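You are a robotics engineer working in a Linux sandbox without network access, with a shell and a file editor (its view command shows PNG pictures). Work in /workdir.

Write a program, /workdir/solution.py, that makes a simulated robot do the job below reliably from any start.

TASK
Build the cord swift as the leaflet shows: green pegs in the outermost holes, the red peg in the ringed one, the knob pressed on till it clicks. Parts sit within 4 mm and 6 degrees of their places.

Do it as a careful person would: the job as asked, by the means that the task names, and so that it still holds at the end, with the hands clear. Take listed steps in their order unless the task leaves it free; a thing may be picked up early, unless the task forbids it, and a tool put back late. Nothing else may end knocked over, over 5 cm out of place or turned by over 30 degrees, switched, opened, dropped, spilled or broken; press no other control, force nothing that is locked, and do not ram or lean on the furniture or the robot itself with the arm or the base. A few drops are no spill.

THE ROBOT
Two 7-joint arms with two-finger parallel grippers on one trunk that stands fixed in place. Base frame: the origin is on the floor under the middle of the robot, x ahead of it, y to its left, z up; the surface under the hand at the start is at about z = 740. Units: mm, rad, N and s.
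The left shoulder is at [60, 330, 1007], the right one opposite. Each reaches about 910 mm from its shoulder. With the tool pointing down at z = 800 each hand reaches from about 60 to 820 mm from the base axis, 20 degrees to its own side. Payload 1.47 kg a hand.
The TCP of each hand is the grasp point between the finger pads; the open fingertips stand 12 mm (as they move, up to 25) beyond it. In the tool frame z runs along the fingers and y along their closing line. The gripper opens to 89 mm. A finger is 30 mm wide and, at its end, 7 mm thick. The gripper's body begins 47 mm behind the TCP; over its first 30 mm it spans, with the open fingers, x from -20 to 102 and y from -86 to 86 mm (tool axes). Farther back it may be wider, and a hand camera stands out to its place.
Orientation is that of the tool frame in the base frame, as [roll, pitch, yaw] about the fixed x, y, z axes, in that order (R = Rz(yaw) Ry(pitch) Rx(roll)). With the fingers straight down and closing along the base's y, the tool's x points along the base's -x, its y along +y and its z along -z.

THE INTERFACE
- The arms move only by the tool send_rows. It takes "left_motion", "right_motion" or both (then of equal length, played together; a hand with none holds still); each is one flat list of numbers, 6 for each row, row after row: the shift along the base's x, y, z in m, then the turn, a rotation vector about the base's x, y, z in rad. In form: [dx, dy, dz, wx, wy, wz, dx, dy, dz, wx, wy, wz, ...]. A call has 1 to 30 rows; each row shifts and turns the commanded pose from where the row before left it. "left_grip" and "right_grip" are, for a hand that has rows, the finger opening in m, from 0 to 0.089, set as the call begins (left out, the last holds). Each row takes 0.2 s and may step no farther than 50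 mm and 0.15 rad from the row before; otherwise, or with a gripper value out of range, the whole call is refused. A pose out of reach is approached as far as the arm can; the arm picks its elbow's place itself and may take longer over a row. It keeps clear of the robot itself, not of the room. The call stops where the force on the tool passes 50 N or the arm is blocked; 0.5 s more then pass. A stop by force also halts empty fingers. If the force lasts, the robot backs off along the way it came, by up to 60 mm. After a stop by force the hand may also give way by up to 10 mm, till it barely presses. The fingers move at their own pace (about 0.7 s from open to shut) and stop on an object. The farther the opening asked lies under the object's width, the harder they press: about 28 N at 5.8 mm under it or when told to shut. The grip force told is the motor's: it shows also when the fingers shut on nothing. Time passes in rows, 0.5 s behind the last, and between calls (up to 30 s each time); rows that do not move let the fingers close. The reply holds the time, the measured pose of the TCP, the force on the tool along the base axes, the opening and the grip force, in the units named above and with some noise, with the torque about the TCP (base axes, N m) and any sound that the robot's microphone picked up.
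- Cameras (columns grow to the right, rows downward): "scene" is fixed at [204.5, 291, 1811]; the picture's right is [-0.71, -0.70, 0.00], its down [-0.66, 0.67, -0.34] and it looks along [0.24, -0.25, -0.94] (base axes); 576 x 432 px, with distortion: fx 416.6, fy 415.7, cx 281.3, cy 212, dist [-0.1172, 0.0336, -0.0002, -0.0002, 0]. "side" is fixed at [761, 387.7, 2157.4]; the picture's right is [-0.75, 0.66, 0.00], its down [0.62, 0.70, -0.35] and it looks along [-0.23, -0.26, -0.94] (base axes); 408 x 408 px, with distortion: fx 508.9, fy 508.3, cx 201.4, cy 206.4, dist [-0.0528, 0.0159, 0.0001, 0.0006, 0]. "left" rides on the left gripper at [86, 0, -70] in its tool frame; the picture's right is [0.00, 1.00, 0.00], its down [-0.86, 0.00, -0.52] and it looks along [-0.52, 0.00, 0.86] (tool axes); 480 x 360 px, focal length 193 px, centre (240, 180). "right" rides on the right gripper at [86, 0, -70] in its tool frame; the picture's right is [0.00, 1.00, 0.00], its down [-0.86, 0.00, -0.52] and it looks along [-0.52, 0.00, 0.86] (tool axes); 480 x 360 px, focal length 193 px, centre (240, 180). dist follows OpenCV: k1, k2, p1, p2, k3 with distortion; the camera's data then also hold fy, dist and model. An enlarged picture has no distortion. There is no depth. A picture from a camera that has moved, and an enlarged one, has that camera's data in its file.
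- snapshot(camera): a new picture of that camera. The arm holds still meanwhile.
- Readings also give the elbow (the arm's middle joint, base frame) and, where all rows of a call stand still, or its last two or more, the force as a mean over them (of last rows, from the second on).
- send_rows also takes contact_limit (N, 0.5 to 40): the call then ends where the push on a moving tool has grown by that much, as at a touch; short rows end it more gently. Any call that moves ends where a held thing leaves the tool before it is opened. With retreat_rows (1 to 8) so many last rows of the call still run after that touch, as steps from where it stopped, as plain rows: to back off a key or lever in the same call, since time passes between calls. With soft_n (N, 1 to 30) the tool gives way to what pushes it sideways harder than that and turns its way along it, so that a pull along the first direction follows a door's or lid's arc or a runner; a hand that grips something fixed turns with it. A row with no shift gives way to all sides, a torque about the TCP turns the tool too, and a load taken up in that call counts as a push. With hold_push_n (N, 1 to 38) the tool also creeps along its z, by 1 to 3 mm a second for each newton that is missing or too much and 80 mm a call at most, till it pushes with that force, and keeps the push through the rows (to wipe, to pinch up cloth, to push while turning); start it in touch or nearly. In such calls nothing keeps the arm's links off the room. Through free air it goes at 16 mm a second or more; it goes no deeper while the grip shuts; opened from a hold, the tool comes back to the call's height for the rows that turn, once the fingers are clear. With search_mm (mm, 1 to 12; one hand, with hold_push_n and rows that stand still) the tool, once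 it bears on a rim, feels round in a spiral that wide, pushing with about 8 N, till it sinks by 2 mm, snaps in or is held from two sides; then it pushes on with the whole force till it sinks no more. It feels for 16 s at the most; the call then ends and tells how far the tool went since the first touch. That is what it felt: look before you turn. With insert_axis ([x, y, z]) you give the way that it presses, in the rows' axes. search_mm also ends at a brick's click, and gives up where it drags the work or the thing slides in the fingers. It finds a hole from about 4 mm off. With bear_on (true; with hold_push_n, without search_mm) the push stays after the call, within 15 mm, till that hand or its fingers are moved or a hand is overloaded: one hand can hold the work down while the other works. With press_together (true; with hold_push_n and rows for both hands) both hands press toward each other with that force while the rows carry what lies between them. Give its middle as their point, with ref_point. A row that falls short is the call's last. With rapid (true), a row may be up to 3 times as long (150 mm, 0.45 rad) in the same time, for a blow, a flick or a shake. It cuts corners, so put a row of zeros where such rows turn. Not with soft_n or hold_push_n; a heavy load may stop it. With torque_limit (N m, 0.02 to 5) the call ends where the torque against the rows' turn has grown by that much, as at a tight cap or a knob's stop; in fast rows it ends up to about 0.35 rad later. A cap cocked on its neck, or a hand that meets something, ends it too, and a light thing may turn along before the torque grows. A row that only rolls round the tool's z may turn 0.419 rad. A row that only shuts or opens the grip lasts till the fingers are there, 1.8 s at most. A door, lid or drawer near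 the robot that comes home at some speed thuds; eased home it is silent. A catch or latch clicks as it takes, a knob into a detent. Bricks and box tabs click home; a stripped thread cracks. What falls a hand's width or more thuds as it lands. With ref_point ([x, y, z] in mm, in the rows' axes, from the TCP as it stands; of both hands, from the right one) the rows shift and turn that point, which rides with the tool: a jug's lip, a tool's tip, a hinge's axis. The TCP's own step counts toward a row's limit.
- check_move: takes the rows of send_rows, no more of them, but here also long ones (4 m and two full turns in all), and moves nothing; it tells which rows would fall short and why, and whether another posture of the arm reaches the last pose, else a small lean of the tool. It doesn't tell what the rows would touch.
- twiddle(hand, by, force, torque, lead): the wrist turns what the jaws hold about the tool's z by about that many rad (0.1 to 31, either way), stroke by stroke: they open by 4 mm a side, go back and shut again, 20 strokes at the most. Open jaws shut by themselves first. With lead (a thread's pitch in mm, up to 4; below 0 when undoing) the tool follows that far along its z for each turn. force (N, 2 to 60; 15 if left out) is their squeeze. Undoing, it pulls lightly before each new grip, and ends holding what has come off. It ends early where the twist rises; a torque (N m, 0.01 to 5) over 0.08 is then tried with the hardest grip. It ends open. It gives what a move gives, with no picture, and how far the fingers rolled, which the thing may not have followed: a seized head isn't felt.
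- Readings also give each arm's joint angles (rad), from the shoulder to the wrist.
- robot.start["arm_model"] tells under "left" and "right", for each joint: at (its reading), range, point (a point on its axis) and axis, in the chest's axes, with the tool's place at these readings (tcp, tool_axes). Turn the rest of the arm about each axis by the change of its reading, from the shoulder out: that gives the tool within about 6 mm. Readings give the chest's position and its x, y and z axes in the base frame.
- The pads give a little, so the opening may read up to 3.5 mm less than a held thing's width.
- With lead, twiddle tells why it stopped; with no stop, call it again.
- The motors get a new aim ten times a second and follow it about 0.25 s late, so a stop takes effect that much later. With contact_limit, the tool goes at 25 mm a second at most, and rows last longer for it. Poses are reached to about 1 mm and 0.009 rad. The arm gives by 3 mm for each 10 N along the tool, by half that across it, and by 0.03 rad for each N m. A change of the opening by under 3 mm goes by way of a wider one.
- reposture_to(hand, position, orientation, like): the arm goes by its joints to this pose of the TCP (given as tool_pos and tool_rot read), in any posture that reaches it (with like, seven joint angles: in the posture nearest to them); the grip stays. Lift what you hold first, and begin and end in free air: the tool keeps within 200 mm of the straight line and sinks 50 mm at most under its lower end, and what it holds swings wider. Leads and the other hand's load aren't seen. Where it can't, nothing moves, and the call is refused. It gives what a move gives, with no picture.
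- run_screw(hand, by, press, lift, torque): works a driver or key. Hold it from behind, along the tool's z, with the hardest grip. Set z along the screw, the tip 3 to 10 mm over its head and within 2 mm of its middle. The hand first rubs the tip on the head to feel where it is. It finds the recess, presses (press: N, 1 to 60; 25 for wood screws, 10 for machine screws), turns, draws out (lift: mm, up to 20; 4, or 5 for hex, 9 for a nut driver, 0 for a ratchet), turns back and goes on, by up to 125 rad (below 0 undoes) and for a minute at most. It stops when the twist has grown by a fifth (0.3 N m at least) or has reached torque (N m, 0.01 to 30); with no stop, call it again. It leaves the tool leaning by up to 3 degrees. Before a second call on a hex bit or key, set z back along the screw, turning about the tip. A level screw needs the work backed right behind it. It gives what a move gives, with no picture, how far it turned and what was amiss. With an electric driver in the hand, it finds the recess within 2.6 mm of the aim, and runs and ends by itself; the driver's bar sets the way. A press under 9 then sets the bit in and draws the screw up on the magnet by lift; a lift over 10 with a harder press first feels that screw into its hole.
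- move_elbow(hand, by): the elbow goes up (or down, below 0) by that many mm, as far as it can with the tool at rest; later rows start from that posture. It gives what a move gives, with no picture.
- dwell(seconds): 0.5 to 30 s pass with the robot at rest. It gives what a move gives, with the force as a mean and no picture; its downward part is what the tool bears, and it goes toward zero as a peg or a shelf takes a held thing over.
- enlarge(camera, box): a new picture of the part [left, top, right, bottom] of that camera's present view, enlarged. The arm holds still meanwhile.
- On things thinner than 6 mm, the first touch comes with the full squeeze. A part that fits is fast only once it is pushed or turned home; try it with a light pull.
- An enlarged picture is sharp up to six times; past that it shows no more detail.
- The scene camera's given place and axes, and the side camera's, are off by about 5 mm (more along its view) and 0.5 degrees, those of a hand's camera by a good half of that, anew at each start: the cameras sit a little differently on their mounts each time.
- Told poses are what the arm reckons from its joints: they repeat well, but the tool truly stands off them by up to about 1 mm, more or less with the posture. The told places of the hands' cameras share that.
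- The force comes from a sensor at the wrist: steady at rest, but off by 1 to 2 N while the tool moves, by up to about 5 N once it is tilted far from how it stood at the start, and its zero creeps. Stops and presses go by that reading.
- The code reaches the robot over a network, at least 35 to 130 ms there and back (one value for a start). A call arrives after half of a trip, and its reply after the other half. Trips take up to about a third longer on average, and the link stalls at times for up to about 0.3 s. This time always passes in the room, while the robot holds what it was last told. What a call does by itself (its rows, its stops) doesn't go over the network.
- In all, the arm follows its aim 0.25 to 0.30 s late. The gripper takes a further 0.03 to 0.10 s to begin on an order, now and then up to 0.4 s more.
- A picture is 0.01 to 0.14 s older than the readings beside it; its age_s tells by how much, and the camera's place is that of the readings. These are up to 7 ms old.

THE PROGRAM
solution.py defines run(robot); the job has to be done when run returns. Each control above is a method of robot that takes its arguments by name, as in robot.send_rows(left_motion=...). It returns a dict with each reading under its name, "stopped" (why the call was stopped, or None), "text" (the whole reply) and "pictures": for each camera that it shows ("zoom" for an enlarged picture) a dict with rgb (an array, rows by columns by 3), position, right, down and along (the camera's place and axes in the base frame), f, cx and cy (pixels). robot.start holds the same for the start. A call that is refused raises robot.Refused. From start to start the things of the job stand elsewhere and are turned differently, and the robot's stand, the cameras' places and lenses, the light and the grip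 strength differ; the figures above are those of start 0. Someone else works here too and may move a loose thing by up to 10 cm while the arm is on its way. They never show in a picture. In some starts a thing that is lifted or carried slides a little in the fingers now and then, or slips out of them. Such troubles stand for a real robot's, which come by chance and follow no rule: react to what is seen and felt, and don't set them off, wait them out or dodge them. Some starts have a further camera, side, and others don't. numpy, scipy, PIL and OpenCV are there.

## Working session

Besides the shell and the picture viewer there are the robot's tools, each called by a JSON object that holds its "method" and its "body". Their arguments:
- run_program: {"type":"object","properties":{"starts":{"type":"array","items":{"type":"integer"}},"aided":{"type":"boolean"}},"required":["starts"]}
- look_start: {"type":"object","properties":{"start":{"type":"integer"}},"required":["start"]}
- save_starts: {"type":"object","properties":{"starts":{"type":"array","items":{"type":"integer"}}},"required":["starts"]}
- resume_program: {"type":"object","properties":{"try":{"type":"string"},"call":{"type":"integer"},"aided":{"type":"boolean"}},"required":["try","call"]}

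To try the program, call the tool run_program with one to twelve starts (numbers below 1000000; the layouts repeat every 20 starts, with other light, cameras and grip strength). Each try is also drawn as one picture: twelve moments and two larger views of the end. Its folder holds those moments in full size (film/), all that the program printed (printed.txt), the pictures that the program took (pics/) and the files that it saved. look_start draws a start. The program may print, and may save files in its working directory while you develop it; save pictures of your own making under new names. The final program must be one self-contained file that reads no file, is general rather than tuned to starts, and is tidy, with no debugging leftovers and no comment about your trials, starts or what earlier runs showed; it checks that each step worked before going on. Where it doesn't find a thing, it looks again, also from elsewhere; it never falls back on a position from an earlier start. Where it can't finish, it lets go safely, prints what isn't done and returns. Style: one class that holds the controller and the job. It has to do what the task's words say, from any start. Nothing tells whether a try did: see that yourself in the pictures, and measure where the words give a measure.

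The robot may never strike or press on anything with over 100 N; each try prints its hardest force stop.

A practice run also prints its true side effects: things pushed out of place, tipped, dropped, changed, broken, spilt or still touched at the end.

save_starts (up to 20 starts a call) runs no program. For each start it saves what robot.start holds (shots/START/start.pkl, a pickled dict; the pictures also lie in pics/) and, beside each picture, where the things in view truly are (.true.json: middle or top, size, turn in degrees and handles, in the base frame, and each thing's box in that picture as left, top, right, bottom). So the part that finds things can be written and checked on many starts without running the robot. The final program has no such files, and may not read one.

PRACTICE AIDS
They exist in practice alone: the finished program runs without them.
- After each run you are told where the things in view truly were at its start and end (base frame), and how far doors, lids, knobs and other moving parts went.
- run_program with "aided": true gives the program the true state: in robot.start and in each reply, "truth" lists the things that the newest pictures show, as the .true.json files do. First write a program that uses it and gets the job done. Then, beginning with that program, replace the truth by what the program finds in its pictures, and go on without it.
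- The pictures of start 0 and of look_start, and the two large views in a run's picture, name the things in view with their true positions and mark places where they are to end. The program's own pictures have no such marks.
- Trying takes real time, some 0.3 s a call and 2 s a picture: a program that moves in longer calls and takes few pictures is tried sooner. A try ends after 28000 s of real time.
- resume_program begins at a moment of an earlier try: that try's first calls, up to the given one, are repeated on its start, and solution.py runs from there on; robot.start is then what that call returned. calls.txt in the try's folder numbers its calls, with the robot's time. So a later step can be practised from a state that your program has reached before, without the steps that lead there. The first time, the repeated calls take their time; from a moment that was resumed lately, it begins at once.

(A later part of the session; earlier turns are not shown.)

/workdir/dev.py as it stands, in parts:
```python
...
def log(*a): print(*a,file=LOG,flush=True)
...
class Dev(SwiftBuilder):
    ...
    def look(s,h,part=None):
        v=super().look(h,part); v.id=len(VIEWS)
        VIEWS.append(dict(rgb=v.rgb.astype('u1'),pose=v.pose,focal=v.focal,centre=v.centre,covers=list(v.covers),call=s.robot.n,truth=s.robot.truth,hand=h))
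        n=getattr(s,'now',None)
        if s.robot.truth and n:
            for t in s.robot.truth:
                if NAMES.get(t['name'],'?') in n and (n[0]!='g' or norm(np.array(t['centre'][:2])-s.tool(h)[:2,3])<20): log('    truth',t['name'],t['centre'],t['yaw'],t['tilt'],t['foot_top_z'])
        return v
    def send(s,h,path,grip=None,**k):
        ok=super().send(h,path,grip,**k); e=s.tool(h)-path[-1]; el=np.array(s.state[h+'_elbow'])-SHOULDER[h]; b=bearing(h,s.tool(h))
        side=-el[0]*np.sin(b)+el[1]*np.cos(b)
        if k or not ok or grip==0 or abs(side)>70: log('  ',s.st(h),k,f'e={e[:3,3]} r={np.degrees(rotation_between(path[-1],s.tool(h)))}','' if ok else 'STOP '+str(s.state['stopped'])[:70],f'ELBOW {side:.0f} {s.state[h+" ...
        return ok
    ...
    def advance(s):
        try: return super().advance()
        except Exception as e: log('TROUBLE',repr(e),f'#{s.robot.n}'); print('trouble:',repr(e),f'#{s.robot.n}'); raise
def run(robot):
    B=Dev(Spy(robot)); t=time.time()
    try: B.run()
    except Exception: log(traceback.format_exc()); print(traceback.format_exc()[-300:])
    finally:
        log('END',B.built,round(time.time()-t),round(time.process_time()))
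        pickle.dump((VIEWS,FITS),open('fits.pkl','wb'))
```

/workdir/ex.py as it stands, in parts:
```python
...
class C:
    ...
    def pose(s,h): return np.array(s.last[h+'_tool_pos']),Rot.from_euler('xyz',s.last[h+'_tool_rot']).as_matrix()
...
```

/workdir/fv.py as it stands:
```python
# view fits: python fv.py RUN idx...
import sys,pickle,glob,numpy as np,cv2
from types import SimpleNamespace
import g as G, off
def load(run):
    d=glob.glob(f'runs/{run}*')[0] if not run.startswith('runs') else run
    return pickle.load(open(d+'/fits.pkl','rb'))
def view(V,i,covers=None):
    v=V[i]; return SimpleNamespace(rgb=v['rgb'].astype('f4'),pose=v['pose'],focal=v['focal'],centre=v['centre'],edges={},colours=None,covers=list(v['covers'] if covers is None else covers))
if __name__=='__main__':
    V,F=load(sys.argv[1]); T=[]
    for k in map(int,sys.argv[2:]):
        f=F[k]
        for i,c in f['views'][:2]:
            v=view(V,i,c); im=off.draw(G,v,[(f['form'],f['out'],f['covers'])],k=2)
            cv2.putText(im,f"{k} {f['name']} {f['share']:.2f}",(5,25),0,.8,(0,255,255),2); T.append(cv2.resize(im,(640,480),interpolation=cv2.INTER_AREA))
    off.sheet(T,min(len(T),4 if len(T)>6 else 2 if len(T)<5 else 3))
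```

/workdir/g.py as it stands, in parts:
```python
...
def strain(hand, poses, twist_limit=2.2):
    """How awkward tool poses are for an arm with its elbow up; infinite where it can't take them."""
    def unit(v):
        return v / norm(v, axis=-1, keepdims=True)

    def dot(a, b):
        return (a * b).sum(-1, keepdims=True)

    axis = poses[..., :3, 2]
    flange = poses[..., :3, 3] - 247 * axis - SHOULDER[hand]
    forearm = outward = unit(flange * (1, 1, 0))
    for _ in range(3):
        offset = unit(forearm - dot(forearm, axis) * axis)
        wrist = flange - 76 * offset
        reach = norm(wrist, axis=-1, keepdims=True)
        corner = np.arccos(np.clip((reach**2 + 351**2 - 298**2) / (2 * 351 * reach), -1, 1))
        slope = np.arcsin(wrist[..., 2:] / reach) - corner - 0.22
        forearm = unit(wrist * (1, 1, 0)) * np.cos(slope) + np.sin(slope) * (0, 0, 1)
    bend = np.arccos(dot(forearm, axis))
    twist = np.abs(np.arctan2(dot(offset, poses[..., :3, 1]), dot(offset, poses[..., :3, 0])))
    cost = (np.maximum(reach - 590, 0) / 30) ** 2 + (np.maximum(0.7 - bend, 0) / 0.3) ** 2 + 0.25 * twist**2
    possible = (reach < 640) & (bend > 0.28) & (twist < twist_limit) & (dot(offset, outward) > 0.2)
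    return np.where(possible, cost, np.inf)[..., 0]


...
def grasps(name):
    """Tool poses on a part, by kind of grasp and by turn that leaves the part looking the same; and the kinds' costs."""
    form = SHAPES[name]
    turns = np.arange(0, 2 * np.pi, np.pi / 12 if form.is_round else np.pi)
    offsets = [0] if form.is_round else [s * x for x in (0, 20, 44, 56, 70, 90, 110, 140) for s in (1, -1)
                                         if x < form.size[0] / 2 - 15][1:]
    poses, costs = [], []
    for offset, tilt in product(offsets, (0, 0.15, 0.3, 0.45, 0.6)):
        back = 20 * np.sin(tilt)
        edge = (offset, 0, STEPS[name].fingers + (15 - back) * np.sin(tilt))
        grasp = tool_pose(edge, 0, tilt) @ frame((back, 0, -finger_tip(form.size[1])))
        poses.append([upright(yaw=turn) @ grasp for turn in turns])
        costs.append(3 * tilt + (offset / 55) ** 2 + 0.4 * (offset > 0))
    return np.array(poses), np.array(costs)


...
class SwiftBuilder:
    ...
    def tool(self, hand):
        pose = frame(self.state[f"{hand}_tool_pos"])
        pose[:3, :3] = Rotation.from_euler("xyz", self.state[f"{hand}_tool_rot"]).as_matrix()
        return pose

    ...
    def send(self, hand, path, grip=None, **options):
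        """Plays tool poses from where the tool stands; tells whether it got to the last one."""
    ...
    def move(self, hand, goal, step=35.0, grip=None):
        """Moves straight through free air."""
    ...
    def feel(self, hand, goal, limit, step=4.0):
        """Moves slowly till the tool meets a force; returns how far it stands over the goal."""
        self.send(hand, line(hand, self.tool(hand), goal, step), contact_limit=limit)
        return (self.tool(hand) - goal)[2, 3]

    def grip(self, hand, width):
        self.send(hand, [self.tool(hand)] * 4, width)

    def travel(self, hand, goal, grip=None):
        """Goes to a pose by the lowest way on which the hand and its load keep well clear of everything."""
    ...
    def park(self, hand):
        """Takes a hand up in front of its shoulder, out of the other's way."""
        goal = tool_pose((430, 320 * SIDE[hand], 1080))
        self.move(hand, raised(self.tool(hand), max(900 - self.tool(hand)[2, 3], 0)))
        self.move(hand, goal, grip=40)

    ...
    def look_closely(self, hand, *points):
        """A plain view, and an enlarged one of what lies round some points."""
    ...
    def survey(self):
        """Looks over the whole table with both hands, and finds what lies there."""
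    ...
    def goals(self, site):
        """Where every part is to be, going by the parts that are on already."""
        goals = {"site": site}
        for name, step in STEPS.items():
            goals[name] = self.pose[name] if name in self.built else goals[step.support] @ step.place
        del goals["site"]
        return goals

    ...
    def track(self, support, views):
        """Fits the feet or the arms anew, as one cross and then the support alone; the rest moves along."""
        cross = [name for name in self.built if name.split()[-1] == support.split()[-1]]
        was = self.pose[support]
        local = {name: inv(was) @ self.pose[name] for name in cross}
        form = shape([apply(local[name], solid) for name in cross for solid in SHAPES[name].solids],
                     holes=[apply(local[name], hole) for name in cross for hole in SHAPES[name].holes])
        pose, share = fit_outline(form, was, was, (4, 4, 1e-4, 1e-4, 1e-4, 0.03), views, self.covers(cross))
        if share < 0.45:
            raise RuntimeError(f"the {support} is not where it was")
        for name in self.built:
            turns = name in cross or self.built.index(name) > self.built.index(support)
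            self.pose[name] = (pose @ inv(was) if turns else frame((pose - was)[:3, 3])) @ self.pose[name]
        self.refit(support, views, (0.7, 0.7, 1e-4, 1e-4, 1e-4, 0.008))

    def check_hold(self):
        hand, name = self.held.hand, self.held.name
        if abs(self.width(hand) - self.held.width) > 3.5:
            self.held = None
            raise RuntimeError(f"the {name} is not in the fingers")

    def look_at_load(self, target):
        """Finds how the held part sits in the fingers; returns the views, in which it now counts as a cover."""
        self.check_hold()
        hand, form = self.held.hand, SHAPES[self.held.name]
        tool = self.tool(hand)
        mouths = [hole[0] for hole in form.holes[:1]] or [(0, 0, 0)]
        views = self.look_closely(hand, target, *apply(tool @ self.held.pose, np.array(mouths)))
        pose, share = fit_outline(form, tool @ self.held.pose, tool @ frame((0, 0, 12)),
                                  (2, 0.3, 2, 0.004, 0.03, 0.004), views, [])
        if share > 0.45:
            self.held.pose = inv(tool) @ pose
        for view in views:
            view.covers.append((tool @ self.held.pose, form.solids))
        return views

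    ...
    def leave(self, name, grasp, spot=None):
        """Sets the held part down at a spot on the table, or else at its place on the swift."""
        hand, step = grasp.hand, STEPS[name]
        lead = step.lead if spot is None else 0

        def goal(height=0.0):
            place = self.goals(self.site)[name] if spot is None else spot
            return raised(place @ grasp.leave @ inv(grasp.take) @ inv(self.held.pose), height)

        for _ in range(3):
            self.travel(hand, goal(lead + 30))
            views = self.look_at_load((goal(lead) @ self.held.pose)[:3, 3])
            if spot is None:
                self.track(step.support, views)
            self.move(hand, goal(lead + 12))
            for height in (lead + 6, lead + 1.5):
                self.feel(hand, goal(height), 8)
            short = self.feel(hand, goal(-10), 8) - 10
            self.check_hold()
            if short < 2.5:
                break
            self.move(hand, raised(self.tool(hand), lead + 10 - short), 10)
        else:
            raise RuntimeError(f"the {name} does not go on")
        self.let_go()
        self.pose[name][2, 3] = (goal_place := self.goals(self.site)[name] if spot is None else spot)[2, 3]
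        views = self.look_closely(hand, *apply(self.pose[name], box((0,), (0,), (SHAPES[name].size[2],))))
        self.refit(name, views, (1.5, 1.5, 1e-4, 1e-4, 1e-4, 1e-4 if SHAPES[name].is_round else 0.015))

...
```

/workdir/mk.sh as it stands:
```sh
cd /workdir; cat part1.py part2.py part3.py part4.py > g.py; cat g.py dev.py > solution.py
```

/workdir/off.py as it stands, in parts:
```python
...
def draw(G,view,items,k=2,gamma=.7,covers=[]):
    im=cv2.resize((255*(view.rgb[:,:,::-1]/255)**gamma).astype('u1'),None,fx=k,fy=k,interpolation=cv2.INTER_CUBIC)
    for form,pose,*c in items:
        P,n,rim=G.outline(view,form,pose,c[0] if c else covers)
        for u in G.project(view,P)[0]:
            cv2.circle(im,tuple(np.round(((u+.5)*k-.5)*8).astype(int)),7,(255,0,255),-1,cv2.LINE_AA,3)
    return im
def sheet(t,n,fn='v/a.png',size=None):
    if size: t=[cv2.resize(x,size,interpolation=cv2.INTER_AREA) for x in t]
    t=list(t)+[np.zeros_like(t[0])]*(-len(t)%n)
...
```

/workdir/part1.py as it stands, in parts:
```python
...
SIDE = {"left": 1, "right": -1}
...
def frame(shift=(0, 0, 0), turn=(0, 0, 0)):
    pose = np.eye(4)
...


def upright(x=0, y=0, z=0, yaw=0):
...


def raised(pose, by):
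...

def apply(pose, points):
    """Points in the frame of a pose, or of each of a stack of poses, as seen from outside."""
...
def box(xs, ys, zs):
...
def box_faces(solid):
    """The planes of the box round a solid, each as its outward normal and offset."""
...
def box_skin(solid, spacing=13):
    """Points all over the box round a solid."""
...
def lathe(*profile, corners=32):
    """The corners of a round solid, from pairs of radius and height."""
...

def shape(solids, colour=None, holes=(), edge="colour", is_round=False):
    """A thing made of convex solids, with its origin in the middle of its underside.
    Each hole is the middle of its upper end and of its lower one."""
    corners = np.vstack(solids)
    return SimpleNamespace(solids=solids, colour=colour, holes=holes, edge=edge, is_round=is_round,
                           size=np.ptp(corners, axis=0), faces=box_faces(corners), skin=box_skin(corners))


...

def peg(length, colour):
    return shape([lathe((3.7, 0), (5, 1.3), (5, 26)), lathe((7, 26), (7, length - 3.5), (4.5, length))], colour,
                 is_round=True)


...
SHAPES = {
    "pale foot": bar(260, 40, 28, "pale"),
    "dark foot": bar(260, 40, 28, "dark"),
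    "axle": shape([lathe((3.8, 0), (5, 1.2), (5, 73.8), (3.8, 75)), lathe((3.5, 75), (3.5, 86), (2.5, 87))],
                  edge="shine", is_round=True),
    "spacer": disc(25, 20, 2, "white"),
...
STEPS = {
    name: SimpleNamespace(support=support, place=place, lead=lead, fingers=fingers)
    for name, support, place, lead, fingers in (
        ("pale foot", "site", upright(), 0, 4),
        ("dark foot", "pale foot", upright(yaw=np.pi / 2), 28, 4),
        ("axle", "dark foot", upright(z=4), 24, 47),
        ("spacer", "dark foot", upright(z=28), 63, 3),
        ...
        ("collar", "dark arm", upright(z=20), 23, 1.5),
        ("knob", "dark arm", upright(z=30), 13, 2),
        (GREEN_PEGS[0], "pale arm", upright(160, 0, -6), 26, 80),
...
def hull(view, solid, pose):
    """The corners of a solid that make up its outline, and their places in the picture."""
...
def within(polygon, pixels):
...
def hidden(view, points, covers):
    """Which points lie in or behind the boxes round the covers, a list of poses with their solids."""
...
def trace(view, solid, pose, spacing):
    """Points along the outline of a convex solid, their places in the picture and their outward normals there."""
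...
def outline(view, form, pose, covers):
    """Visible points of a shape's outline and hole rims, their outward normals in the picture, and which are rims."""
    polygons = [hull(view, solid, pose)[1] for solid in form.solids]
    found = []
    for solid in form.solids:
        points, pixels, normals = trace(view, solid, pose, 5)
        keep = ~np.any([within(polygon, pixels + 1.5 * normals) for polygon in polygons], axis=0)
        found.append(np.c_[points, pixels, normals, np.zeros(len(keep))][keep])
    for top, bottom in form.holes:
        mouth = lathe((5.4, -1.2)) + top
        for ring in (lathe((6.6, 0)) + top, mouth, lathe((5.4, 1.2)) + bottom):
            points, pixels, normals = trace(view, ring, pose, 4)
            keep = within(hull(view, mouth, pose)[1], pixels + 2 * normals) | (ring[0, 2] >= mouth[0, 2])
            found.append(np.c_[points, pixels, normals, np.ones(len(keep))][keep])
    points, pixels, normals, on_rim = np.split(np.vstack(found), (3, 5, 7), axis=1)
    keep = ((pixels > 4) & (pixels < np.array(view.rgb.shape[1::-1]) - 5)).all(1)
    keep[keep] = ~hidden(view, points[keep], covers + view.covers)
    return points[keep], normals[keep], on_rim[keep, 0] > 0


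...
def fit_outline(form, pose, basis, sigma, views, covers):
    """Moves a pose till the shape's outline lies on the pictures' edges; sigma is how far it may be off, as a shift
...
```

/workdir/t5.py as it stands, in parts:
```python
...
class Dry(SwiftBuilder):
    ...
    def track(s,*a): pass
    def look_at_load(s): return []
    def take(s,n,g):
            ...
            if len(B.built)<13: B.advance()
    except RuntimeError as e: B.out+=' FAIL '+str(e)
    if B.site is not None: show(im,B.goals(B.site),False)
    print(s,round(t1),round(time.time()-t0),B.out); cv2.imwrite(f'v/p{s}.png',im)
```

View /workdir/v/a.png

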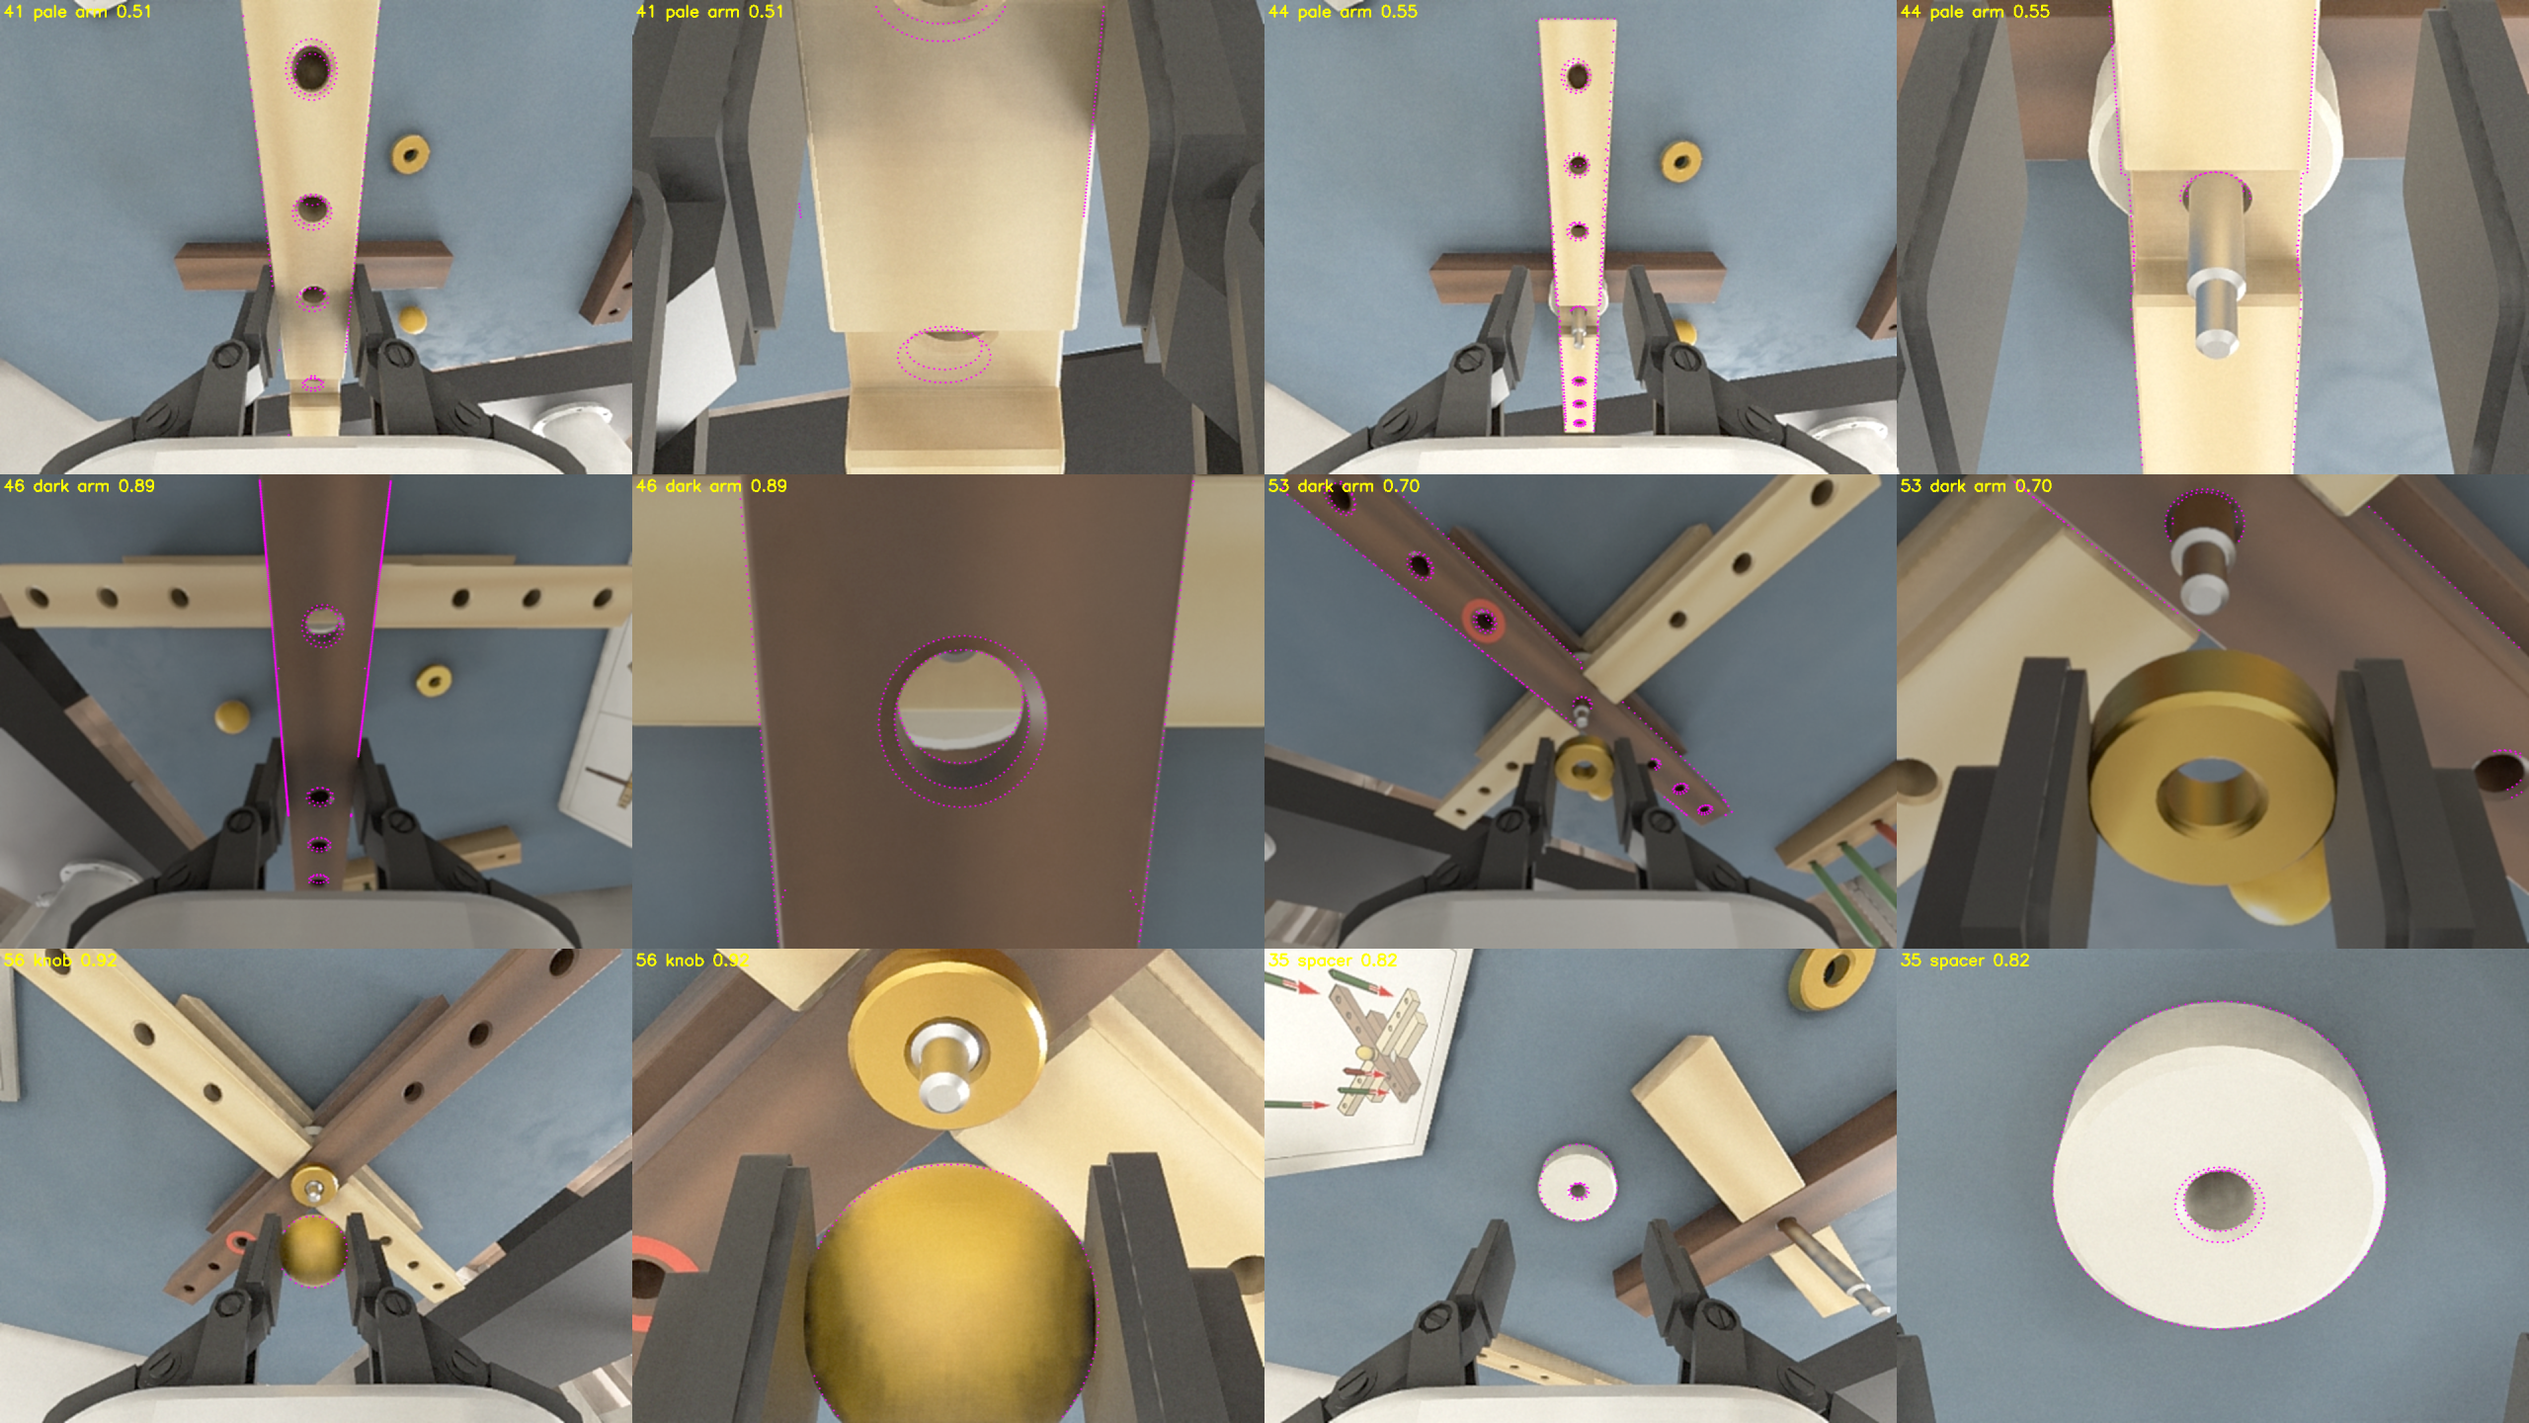

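```bash
cd /workdir && python - <<'EOF'
s=open('part1.py').read()
a=s.index('def shape('); b=s.index('def peg(')
s=s[:a]+'''def shape(solids, colour=None, lines=(), edge="colour", is_round=False):
    """A thing made of convex solids, with its origin in the middle of its underside."""
    corners = np.vstack(solids)
    return SimpleNamespace(solids=solids, colour=colour, lines=lines, edge=edge, is_round=is_round,
                           size=np.ptp(corners, axis=0), faces=box_faces(corners), skin=box_skin(corners))


def ring(corners, facing, window=None):
    """The edge of a flat, level patch that faces up (1) or down (-1); it may show only through a window."""
    return SimpleNamespace(corners=corners, facing=facing, window=window)


def hole(x, top, bottom):
    """The rims of a chamfered hole, as seen from either end."""
    lines = []
    for near, far, way in ((top, bottom, 1), (bottom, top, -1)):
        outer, mouth, end = (lathe(rim) + (x, 0, 0) for rim in ((6.6, near), (5.4, near - 1.2 * way),
                                                                 (5.4, far + 1.2 * way)))
        lines += [ring(outer, way), ring(mouth, way), ring(end, way, mouth)]
    return lines


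def bar(length, width, height, colour, peg_holes=()):
    """A bar with a half-lap notch, which opens upward in the pale ones."""
    half, gap, sides = length / 2, width / 2 + 0.4, (-width / 2, width / 2)
    ends = (gap, half), (-half, -gap)
    notched, web = (1, (0, height / 2)) if colour == "pale" else (-1, (height / 2, height))
    lines = [ring(box(xs, sides, (height * (way > 0),)), way) for way in (1, -1)
             for xs in (ends if way == notched else [(-half, half)])]
    for x in (0, *peg_holes, *(-x for x in peg_holes)):
        lines += hole(x, height, 0) if x else hole(0, *web[::-1])
    return shape([*(box(xs, sides, (0, height)) for xs in ends), box((-half, half), sides, web)], colour, lines)


def disc(radius, height, chamfer, colour):
    profile = (radius - chamfer, 0), (radius, chamfer), (radius, height - chamfer), (radius - chamfer, height)
    return shape([lathe(*profile)], colour, hole(0, height, 0), is_round=True)


'''+s[b:]
a=s.index('    for top, bottom in form.holes:'); b=s.index('    points, pixels, normals, on_rim = np.split')
s=s[:a]+'''    eye = (inv(pose) @ view.pose)[:3, 3]
    for edge in form.lines:
        if (eye[2] - edge.corners[0, 2]) * edge.facing > 0.3 * norm(eye - edge.corners, axis=1).min():
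            points, pixels, normals = trace(view, edge.corners, pose, 5)
            keep = ~hidden(view, points + 1.5 * edge.facing * pose[:3, 2], [(pose, form.solids)]) | (edge.window is not None) if 0 else np.ones(len(points), bool)
            if edge.window is not None:
                keep = within(hull(view, edge.window, pose)[1], pixels + 2 * normals)
            found.append(np.c_[points, pixels, normals, np.ones(len(keep))][keep])
'''.replace("~hidden(view, points + 1.5 * edge.facing * pose[:3, 2], [(pose, form.solids)]) | (edge.window is not None) if 0 else np.ones(len(points), bool)","~hidden(view, points + 1.5 * edge.facing * pose[:3, 2], [(pose, form.solids)])")+s[b:]
s=s.replace('upright(z=4), 24, 47','upright(z=3), 25, 47').replace('upright(z=30), 13, 2','upright(z=32), 11, 2')
open('part1.py','w').write(s)

s=open('part4.py').read()
s=s.replace('''                     holes=[apply(local[name], hole) for name in cross for hole in SHAPES[name].holes])''','''                     lines=[ring(apply(local[name], edge.corners), 1) for name in cross
                            for edge in SHAPES[name].lines if edge.facing > 0 and edge.window is None])''')
s=s.replace('''        mouths = [hole[0] for hole in form.holes[:1]] or [(0, 0, 0)]
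        views = self.look_closely(hand, target, *apply(tool @ self.held.pose, np.array(mouths)))
''','''        views = self.look_closely(hand, target, *apply(tool @ self.held.pose, box((0,), (0,), (0, 20))))
''')
a=s.index('        for _ in range(3):\n            self.travel(hand, goal(lead + 30))'); b=s.index('        else:\n            raise RuntimeError(f"the {name} does not go on")')
s=s[:a]+'''        push = 15 if name == "knob" and spot is None else 3.5
        for _ in range(3):
            self.travel(hand, goal(lead + 30))
            views = self.look_at_load((goal(lead) @ self.held.pose)[:3, 3])
            if spot is None:
                self.track(step.support, views)
            self.move(hand, goal(lead + 12))
            for height in (lead + 6, lead + 1.5):
                self.feel(hand, goal(height), 3.5)
            short = self.feel(hand, goal(-3), push) - 3
            for radius in (1.2, 2.2):
                if short > 2 and spot is None:
                    self.wiggle(hand, radius)
                    short = self.feel(hand, goal(-3), push) - 3
            self.check_hold()
            if short < 2:
                break
            self.move(hand, raised(self.tool(hand), lead + 10 - short), 10)
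'''+s[b:]
s=s.replace('''    def grip(self, hand, width):''','''    def wiggle(self, hand, radius):
        """Rubs round in a small circle with a light push, so that a part that bears on an edge finds its way in."""
        circle = lathe((radius, 0), corners=8)
        path = [frame(shift) @ self.tool(hand) for shift in (*circle, circle[0], (0, 0, 0))]
        self.send(hand, path, hold_push_n=4, insert_axis=[0, 0, -1])

    def grip(self, hand, width):''')
open('part4.py','w').write(s)

s=open('part3.py').read()
s=s.replace("(offset / 55) ** 2 + 0.4 * (offset > 0)","(offset / 35) ** 2 + 1.5 * (offset > 0)")
open('part3.py','w').write(s)

s=open('dev.py').read()
s=s.replace("if k or not ok or grip==0 or abs(side)>70: log(","if 'hold_push_n' in k or not ok or grip==0 or abs(side)>120 or (k and len(path)>2 and s.held): log(").replace("if abs(side)>70 else ''","if abs(side)>120 else ''").replace("str(s.state['stopped'])[:70]","str(s.state['stopped']).replace('stopped in ','').replace('the force on the tool changed by as much as','')[:110]")
s=s.replace("if s.robot.truth and n:","if s.robot.truth and n and part is None:")
s=s.replace("""        except Exception as e: log('TROUBLE',repr(e),f'#{s.robot.n}'); print('trouble:',repr(e),f'#{s.robot.n}'); raise
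""","""        except RuntimeError as e:
            log('TROUBLE',repr(e),f'#{s.robot.n}'); print('trouble:',e,f'#{s.robot.n}')
            if not s.held:
                s.robot.dwell(seconds=3)
                for h in SIDE: s.park(h)
                old=dict(s.pose); s.survey(); log('TRUTH',s.robot.truth)
                n=next(n for n in STEPS if n not in s.built)
                if 'peg' in n and 'fingers' in str(e):
                    s.pose=old; s.built.append(n); s.pose[n]=s.goals.__func__(SimpleNamespace(built=s.built[:-1],pose=s.pose),s.site)[n]; return
                if 'was' in str(e) and not getattr(s,'tried',0)>2:
                    s.tried=getattr(s,'tried',0)+1
                    if not s.built: s.site=None
                    return
            raise
""").replace("print(traceback.format_exc()[-300:])","print(traceback.format_exc()[-100:])")
open('dev.py','w').write(s)
EOF
sh mk.sh; cat > e3.py <<'EOF'
import fv,g as G,numpy as np,off,sys,time
from g import *
np.set_printoptions(precision=2,suppress=True,linewidth=220)
V,F=fv.load(sys.argv[1]); T=[]
for k in map(int,sys.argv[2:]):
    f=F[k]; vs=[fv.view(V,*v) for v in f['views']]; t=time.time()
    Q,q=fit_outline(SHAPES[f['name']],f['pose'],f['basis'],f['sigma'],vs,f['covers'])
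    D=inv(f['basis'])@Q@inv(f['pose'])@f['basis']
    print(k,f['name'],f"{f['share']:.2f}->{q:.2f}",f['out'][:3,3],Q[:3,3],np.degrees(Rotation.from_matrix(D[:3,:3]).as_rotvec()),round(time.time()-t,1))
    T+=[cv2.resize(off.draw(G,v,[(SHAPES[f['name']],Q,f['covers'])]),(640,480),interpolation=cv2.INTER_AREA) for v in vs[:2]]
off.sheet(T[:8],4)
EOF
OMP_NUM_THREADS=1 python e3.py 013 41 44 40 20 19 21 22 23 26 45 46 48 49 53 58 35 36 51; OMP_NUM_THREADS=1 python t4.py $(seq 0 19) 2>&1 | tail -22 | cut -c1-200
```

```text
41 pale arm 0.51->0.78 [526.18  11.67 862.36] [526.28  10.06 857.22] [-0.02  1.19 -0.22] 0.3
44 pale arm 0.55->0.63 [526.52  10.48 788.  ] [526.34  10.15 788.  ] [-0.    0.    0.28] 0.3
40 pale arm 0.75->0.74 [481.18 315.32 740.  ] [481.22 315.3  740.  ] [-0.   -0.   -0.21] 0.3
20 pale foot 0.92->0.87 [524.28  11.07 770.03] [525.59  10.73 770.22] [-0.02 -0.16 -0.09] 0.3
19 pale foot 0.84->0.86 [ 501.88 -106.55  740.  ] [ 502.01 -107.55  740.  ] [-0.    0.    0.15] 0.2
21 pale foot 0.84->0.84 [526.21   9.95 740.  ] [527.03   9.73 740.  ] [-0.   -0.    0.02] 0.2
22 dark foot 0.97->0.96 [486.99 214.89 740.  ] [487.14 214.91 740.  ] [-0.   -0.   -0.04] 0.3
23 dark foot 0.93->0.89 [526.82   8.95 796.99] [526.63   8.78 797.49] [ 0.04 -0.13  0.13] 0.3
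26 dark foot 0.89->0.92 [526.39   9.16 798.61] [526.58   9.14 797.95] [-0.01  0.15 -0.03] 0.3
45 dark arm 0.92->0.94 [ 534.78 -305.86  740.  ] [ 534.83 -305.86  740.  ] [0.   0.   0.04] 0.3
46 dark arm 0.89->0.90 [527.11  10.3  861.81] [527.1   10.26 861.59] [0.03 0.73 0.21] 0.5
48 pale arm 0.63->0.70 [525.89   9.43 788.  ] [525.12   9.66 788.  ] [0. 0. 0.] 0.2
49 dark arm 0.80->0.80 [526.56   9.69 788.  ] [526.57   9.67 788.  ] [-0.   -0.    0.14] 0.3
53 dark arm 0.70->0.70 [526.    10.55 788.  ] [526.05  10.55 788.  ] [ 0.   -0.    0.04] 0.2
58 dark arm 0.74->0.80 [527.12  10.55 788.  ] [527.32  10.69 788.  ] [ 0.    0.   -0.04] 0.2
35 spacer 0.82->0.83 [653.65  61.33 740.  ] [653.64  61.33 740.  ] [-0.  0. -0.] 0.2
36 spacer 0.90->0.90 [525.75  10.83 860.44] [525.75  10.83 860.44] [-0.06  0.08  0.01] 0.2
51 collar 0.89->0.89 [525.71  10.   861.67] [525.7    9.99 861.66] [ 0.09 -1.28  0.  ] 0.2
0 6 missing ['collar'] {}
1 6 missing [] {}
2 6 missing [] {}
3 7 missing [] {'pale arm': 2.6, 'spacer': 2.5, 'collar': 3.1}
4 7 missing [] {'knob': 2.9}
5 7 missing [] {}
6 7 missing [] {}
7 7 missing [] {}
8 7 missing [] {}
9 7 missing [] {}
10 7 missing [] {}
11 7 missing [] {'leaflet': 3.2}
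12 7 missing [] {}
13 7 missing [] {'dark arm': 2.8, 'knob': 2.6, 'green peg 4': 2.7}
14 7 missing [] {}
15 7 missing [] {}
16 6 missing [] {'knob': 3.0, 'green peg 1': 3.0, 'green peg 2': 3.0}
17 6 missing [] {}
18 7 missing [] {}
19 7 missing [] {'leaflet': 4.4, 'knob': 3.7}
```

```bash
cd /workdir && sed -i 's/def look_at_load(s): return \[\]/def look_at_load(s,*a): return []\n    def look_closely(s,*a): return []/' t5.py && (OMP_NUM_THREADS=1 python t5.py $(seq 0 9) > v/o1.txt 2>&1 & OMP_NUM_THREADS=1 python t5.py $(seq 10 19) > v/o2.txt 2>&1; wait; cat v/o1.txt v/o2.txt | cut -c1-230)
```

```text
0 8 10  MOVE pfo:l4 dfo:r7 aax:r1 ssp:r6 par:l6 dar:l8 cco:r9 kkn:r7 g1:r0 g2:r0 g3:r2/t.30 g4:r0 rpe:r2
1 6 10  MOVE dar:r11 MOVE pfo:r5/t.15 dfo:l7 aax:r1 ssp:l7/t.15 par:l7/t.15 dar:r13 cco:r8 kkn:r6/t.15 g1:l2/t.45 g2:r0 g3:r0 g4:r0 rpe:r3
2 6 9  MOVE kkn:l5 MOVE pfo:l5 dfo:l9 aax:r1 ssp:l6 par:l6 dar:l10/t.15 cco:r8 kkn:l6 g1:l1/t.15 g2:r0 g3:r2/t.30 g4:r0 rpe:r3/t.15
3 6 8  MOVE pfo:l4 MOVE ssp:r4 dfo:l7 aax:r2/t.15 ssp:r6 par:l6 dar:r11 cco:l12/t.45 kkn:r6 g1:l2/t.30 g2:r0 g3:r1/t.15 g4:r0 rpe:r3
4 7 11  MOVE dar:l5 MOVE pfo:l4 dfo:l8 aax:r1 ssp:r6 par:l6 dar:l7 cco:l9 kkn:r6 g1:r0 g2:r0 g3:r1/t.15 g4:r0 rpe:r2
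5 7 9  MOVE pfo:l4 dfo:r7 aax:r1 ssp:l7 par:l6 dar:r7 cco:r9 kkn:l6 g1:r1/t.15 g2:r0 g3:r2/t.30 g4:r0 rpe:r2
6 7 6  FAIL there is no room to build
7 7 10  MOVE cco:l6 MOVE pfo:l4 dfo:r7 aax:r2/t.15 ssp:l6 par:l5 dar:r5 cco:l9 kkn:r6 g1:r0 g2:r0 g3:r3/t.30 g4:r0 rpe:r3/t.15
8 8 11  MOVE pfo:r5/t.15 dfo:l7 aax:r1 ssp:l6 par:l6 dar:r24/t.30 cco:l8 kkn:r11/t.45 g1:r1/t.15 g2:r0 g3:r4/t.45 g4:r0 rpe:r3/t.15
9 8 10  MOVE pfo:r4 MOVE cco:l5 dfo:l7 aax:r1 ssp:l6 par:l6 dar:r7 cco:l8 kkn:r6 g1:r1/t.15 g2:r0 g3:r0 g4:r0 rpe:r2
10 8 10  MOVE pfo:r4 dfo:l8 aax:r1 ssp:r6 par:l7 dar:r6 cco:l8 kkn:r8 g1:l0 g2:r0 g3:r0 g4:r0 rpe:l2
11 6 9  MOVE ssp:r4 MOVE cco:l6 MOVE pfo:l4 dfo:l7 aax:r1 ssp:r6 par:l6 dar:r7 cco:l9 kkn:r7/t.15 g1:l3/t.45 g2:r0 g3:r0 g4:r0 rpe:r3
12 7 9  MOVE cco:l5 MOVE pfo:r4 dfo:l7 aax:r4/t.30 ssp:r6 par:l6 dar:l5 cco:l8 kkn:l8/t.30 g1:l2/t.45 g2:r0 g3:r1/t.15 g4:r1/t.15 rpe:r3
13 7 9  MOVE kkn:l5 MOVE pfo:l6 dfo:r7 aax:r4/t.30 ssp:l6 par:l6 dar:l6 cco:l9 kkn:l6 g1:r3/t.30 g2:r0 g3:r0 g4:r1/t.15 rpe:r2
14 7 9  MOVE ssp:l4 MOVE pfo:l4 dfo:l8 aax:r2 ssp:l6 par:l7 dar:l6 cco:l9 kkn:r8 g1:l2/t.30 g2:r0 g3:r0 g4:r0/t.15 rpe:r2
15 7 9  MOVE kkn:l5 MOVE pfo:r4 dfo:r7 aax:r1 ssp:l6 par:l7 dar:l9 cco:r9 kkn:l6 g1:l3/t.30 g2:r0 g3:r0 g4:r0 rpe:r3
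16 6 8  MOVE pfo:r4 dfo:r7 aax:r3/t.15 ssp:l7 par:l6 MOVE cco:r6 dar:r7 cco:r8 kkn:r7 g1:r0 g2:r1/t.15 g3:r1/t.15 g4:r0 rpe:r2
17 6 9  MOVE pfo:l4 dfo:l14/t.60 aax:r7/t.30 ssp:r6 par:l5 dar:r7 cco:r9 kkn:r6 g1:r4/t.45 g2:r0 g3:r2/t.30 g4:r1/t.30 rpe:r3/t.15
18 8 9  MOVE FAIL there is no clear way for the right hand
19 7 11  MOVE dfo:l13 MOVE pfo:r4 dfo:r7 aax:r1 ssp:r6 par:l7 dar:l7 cco:r8 kkn:r6 g1:r0 g2:l2/t.30 g3:r2/t.15 g4:r0 rpe:r2
```

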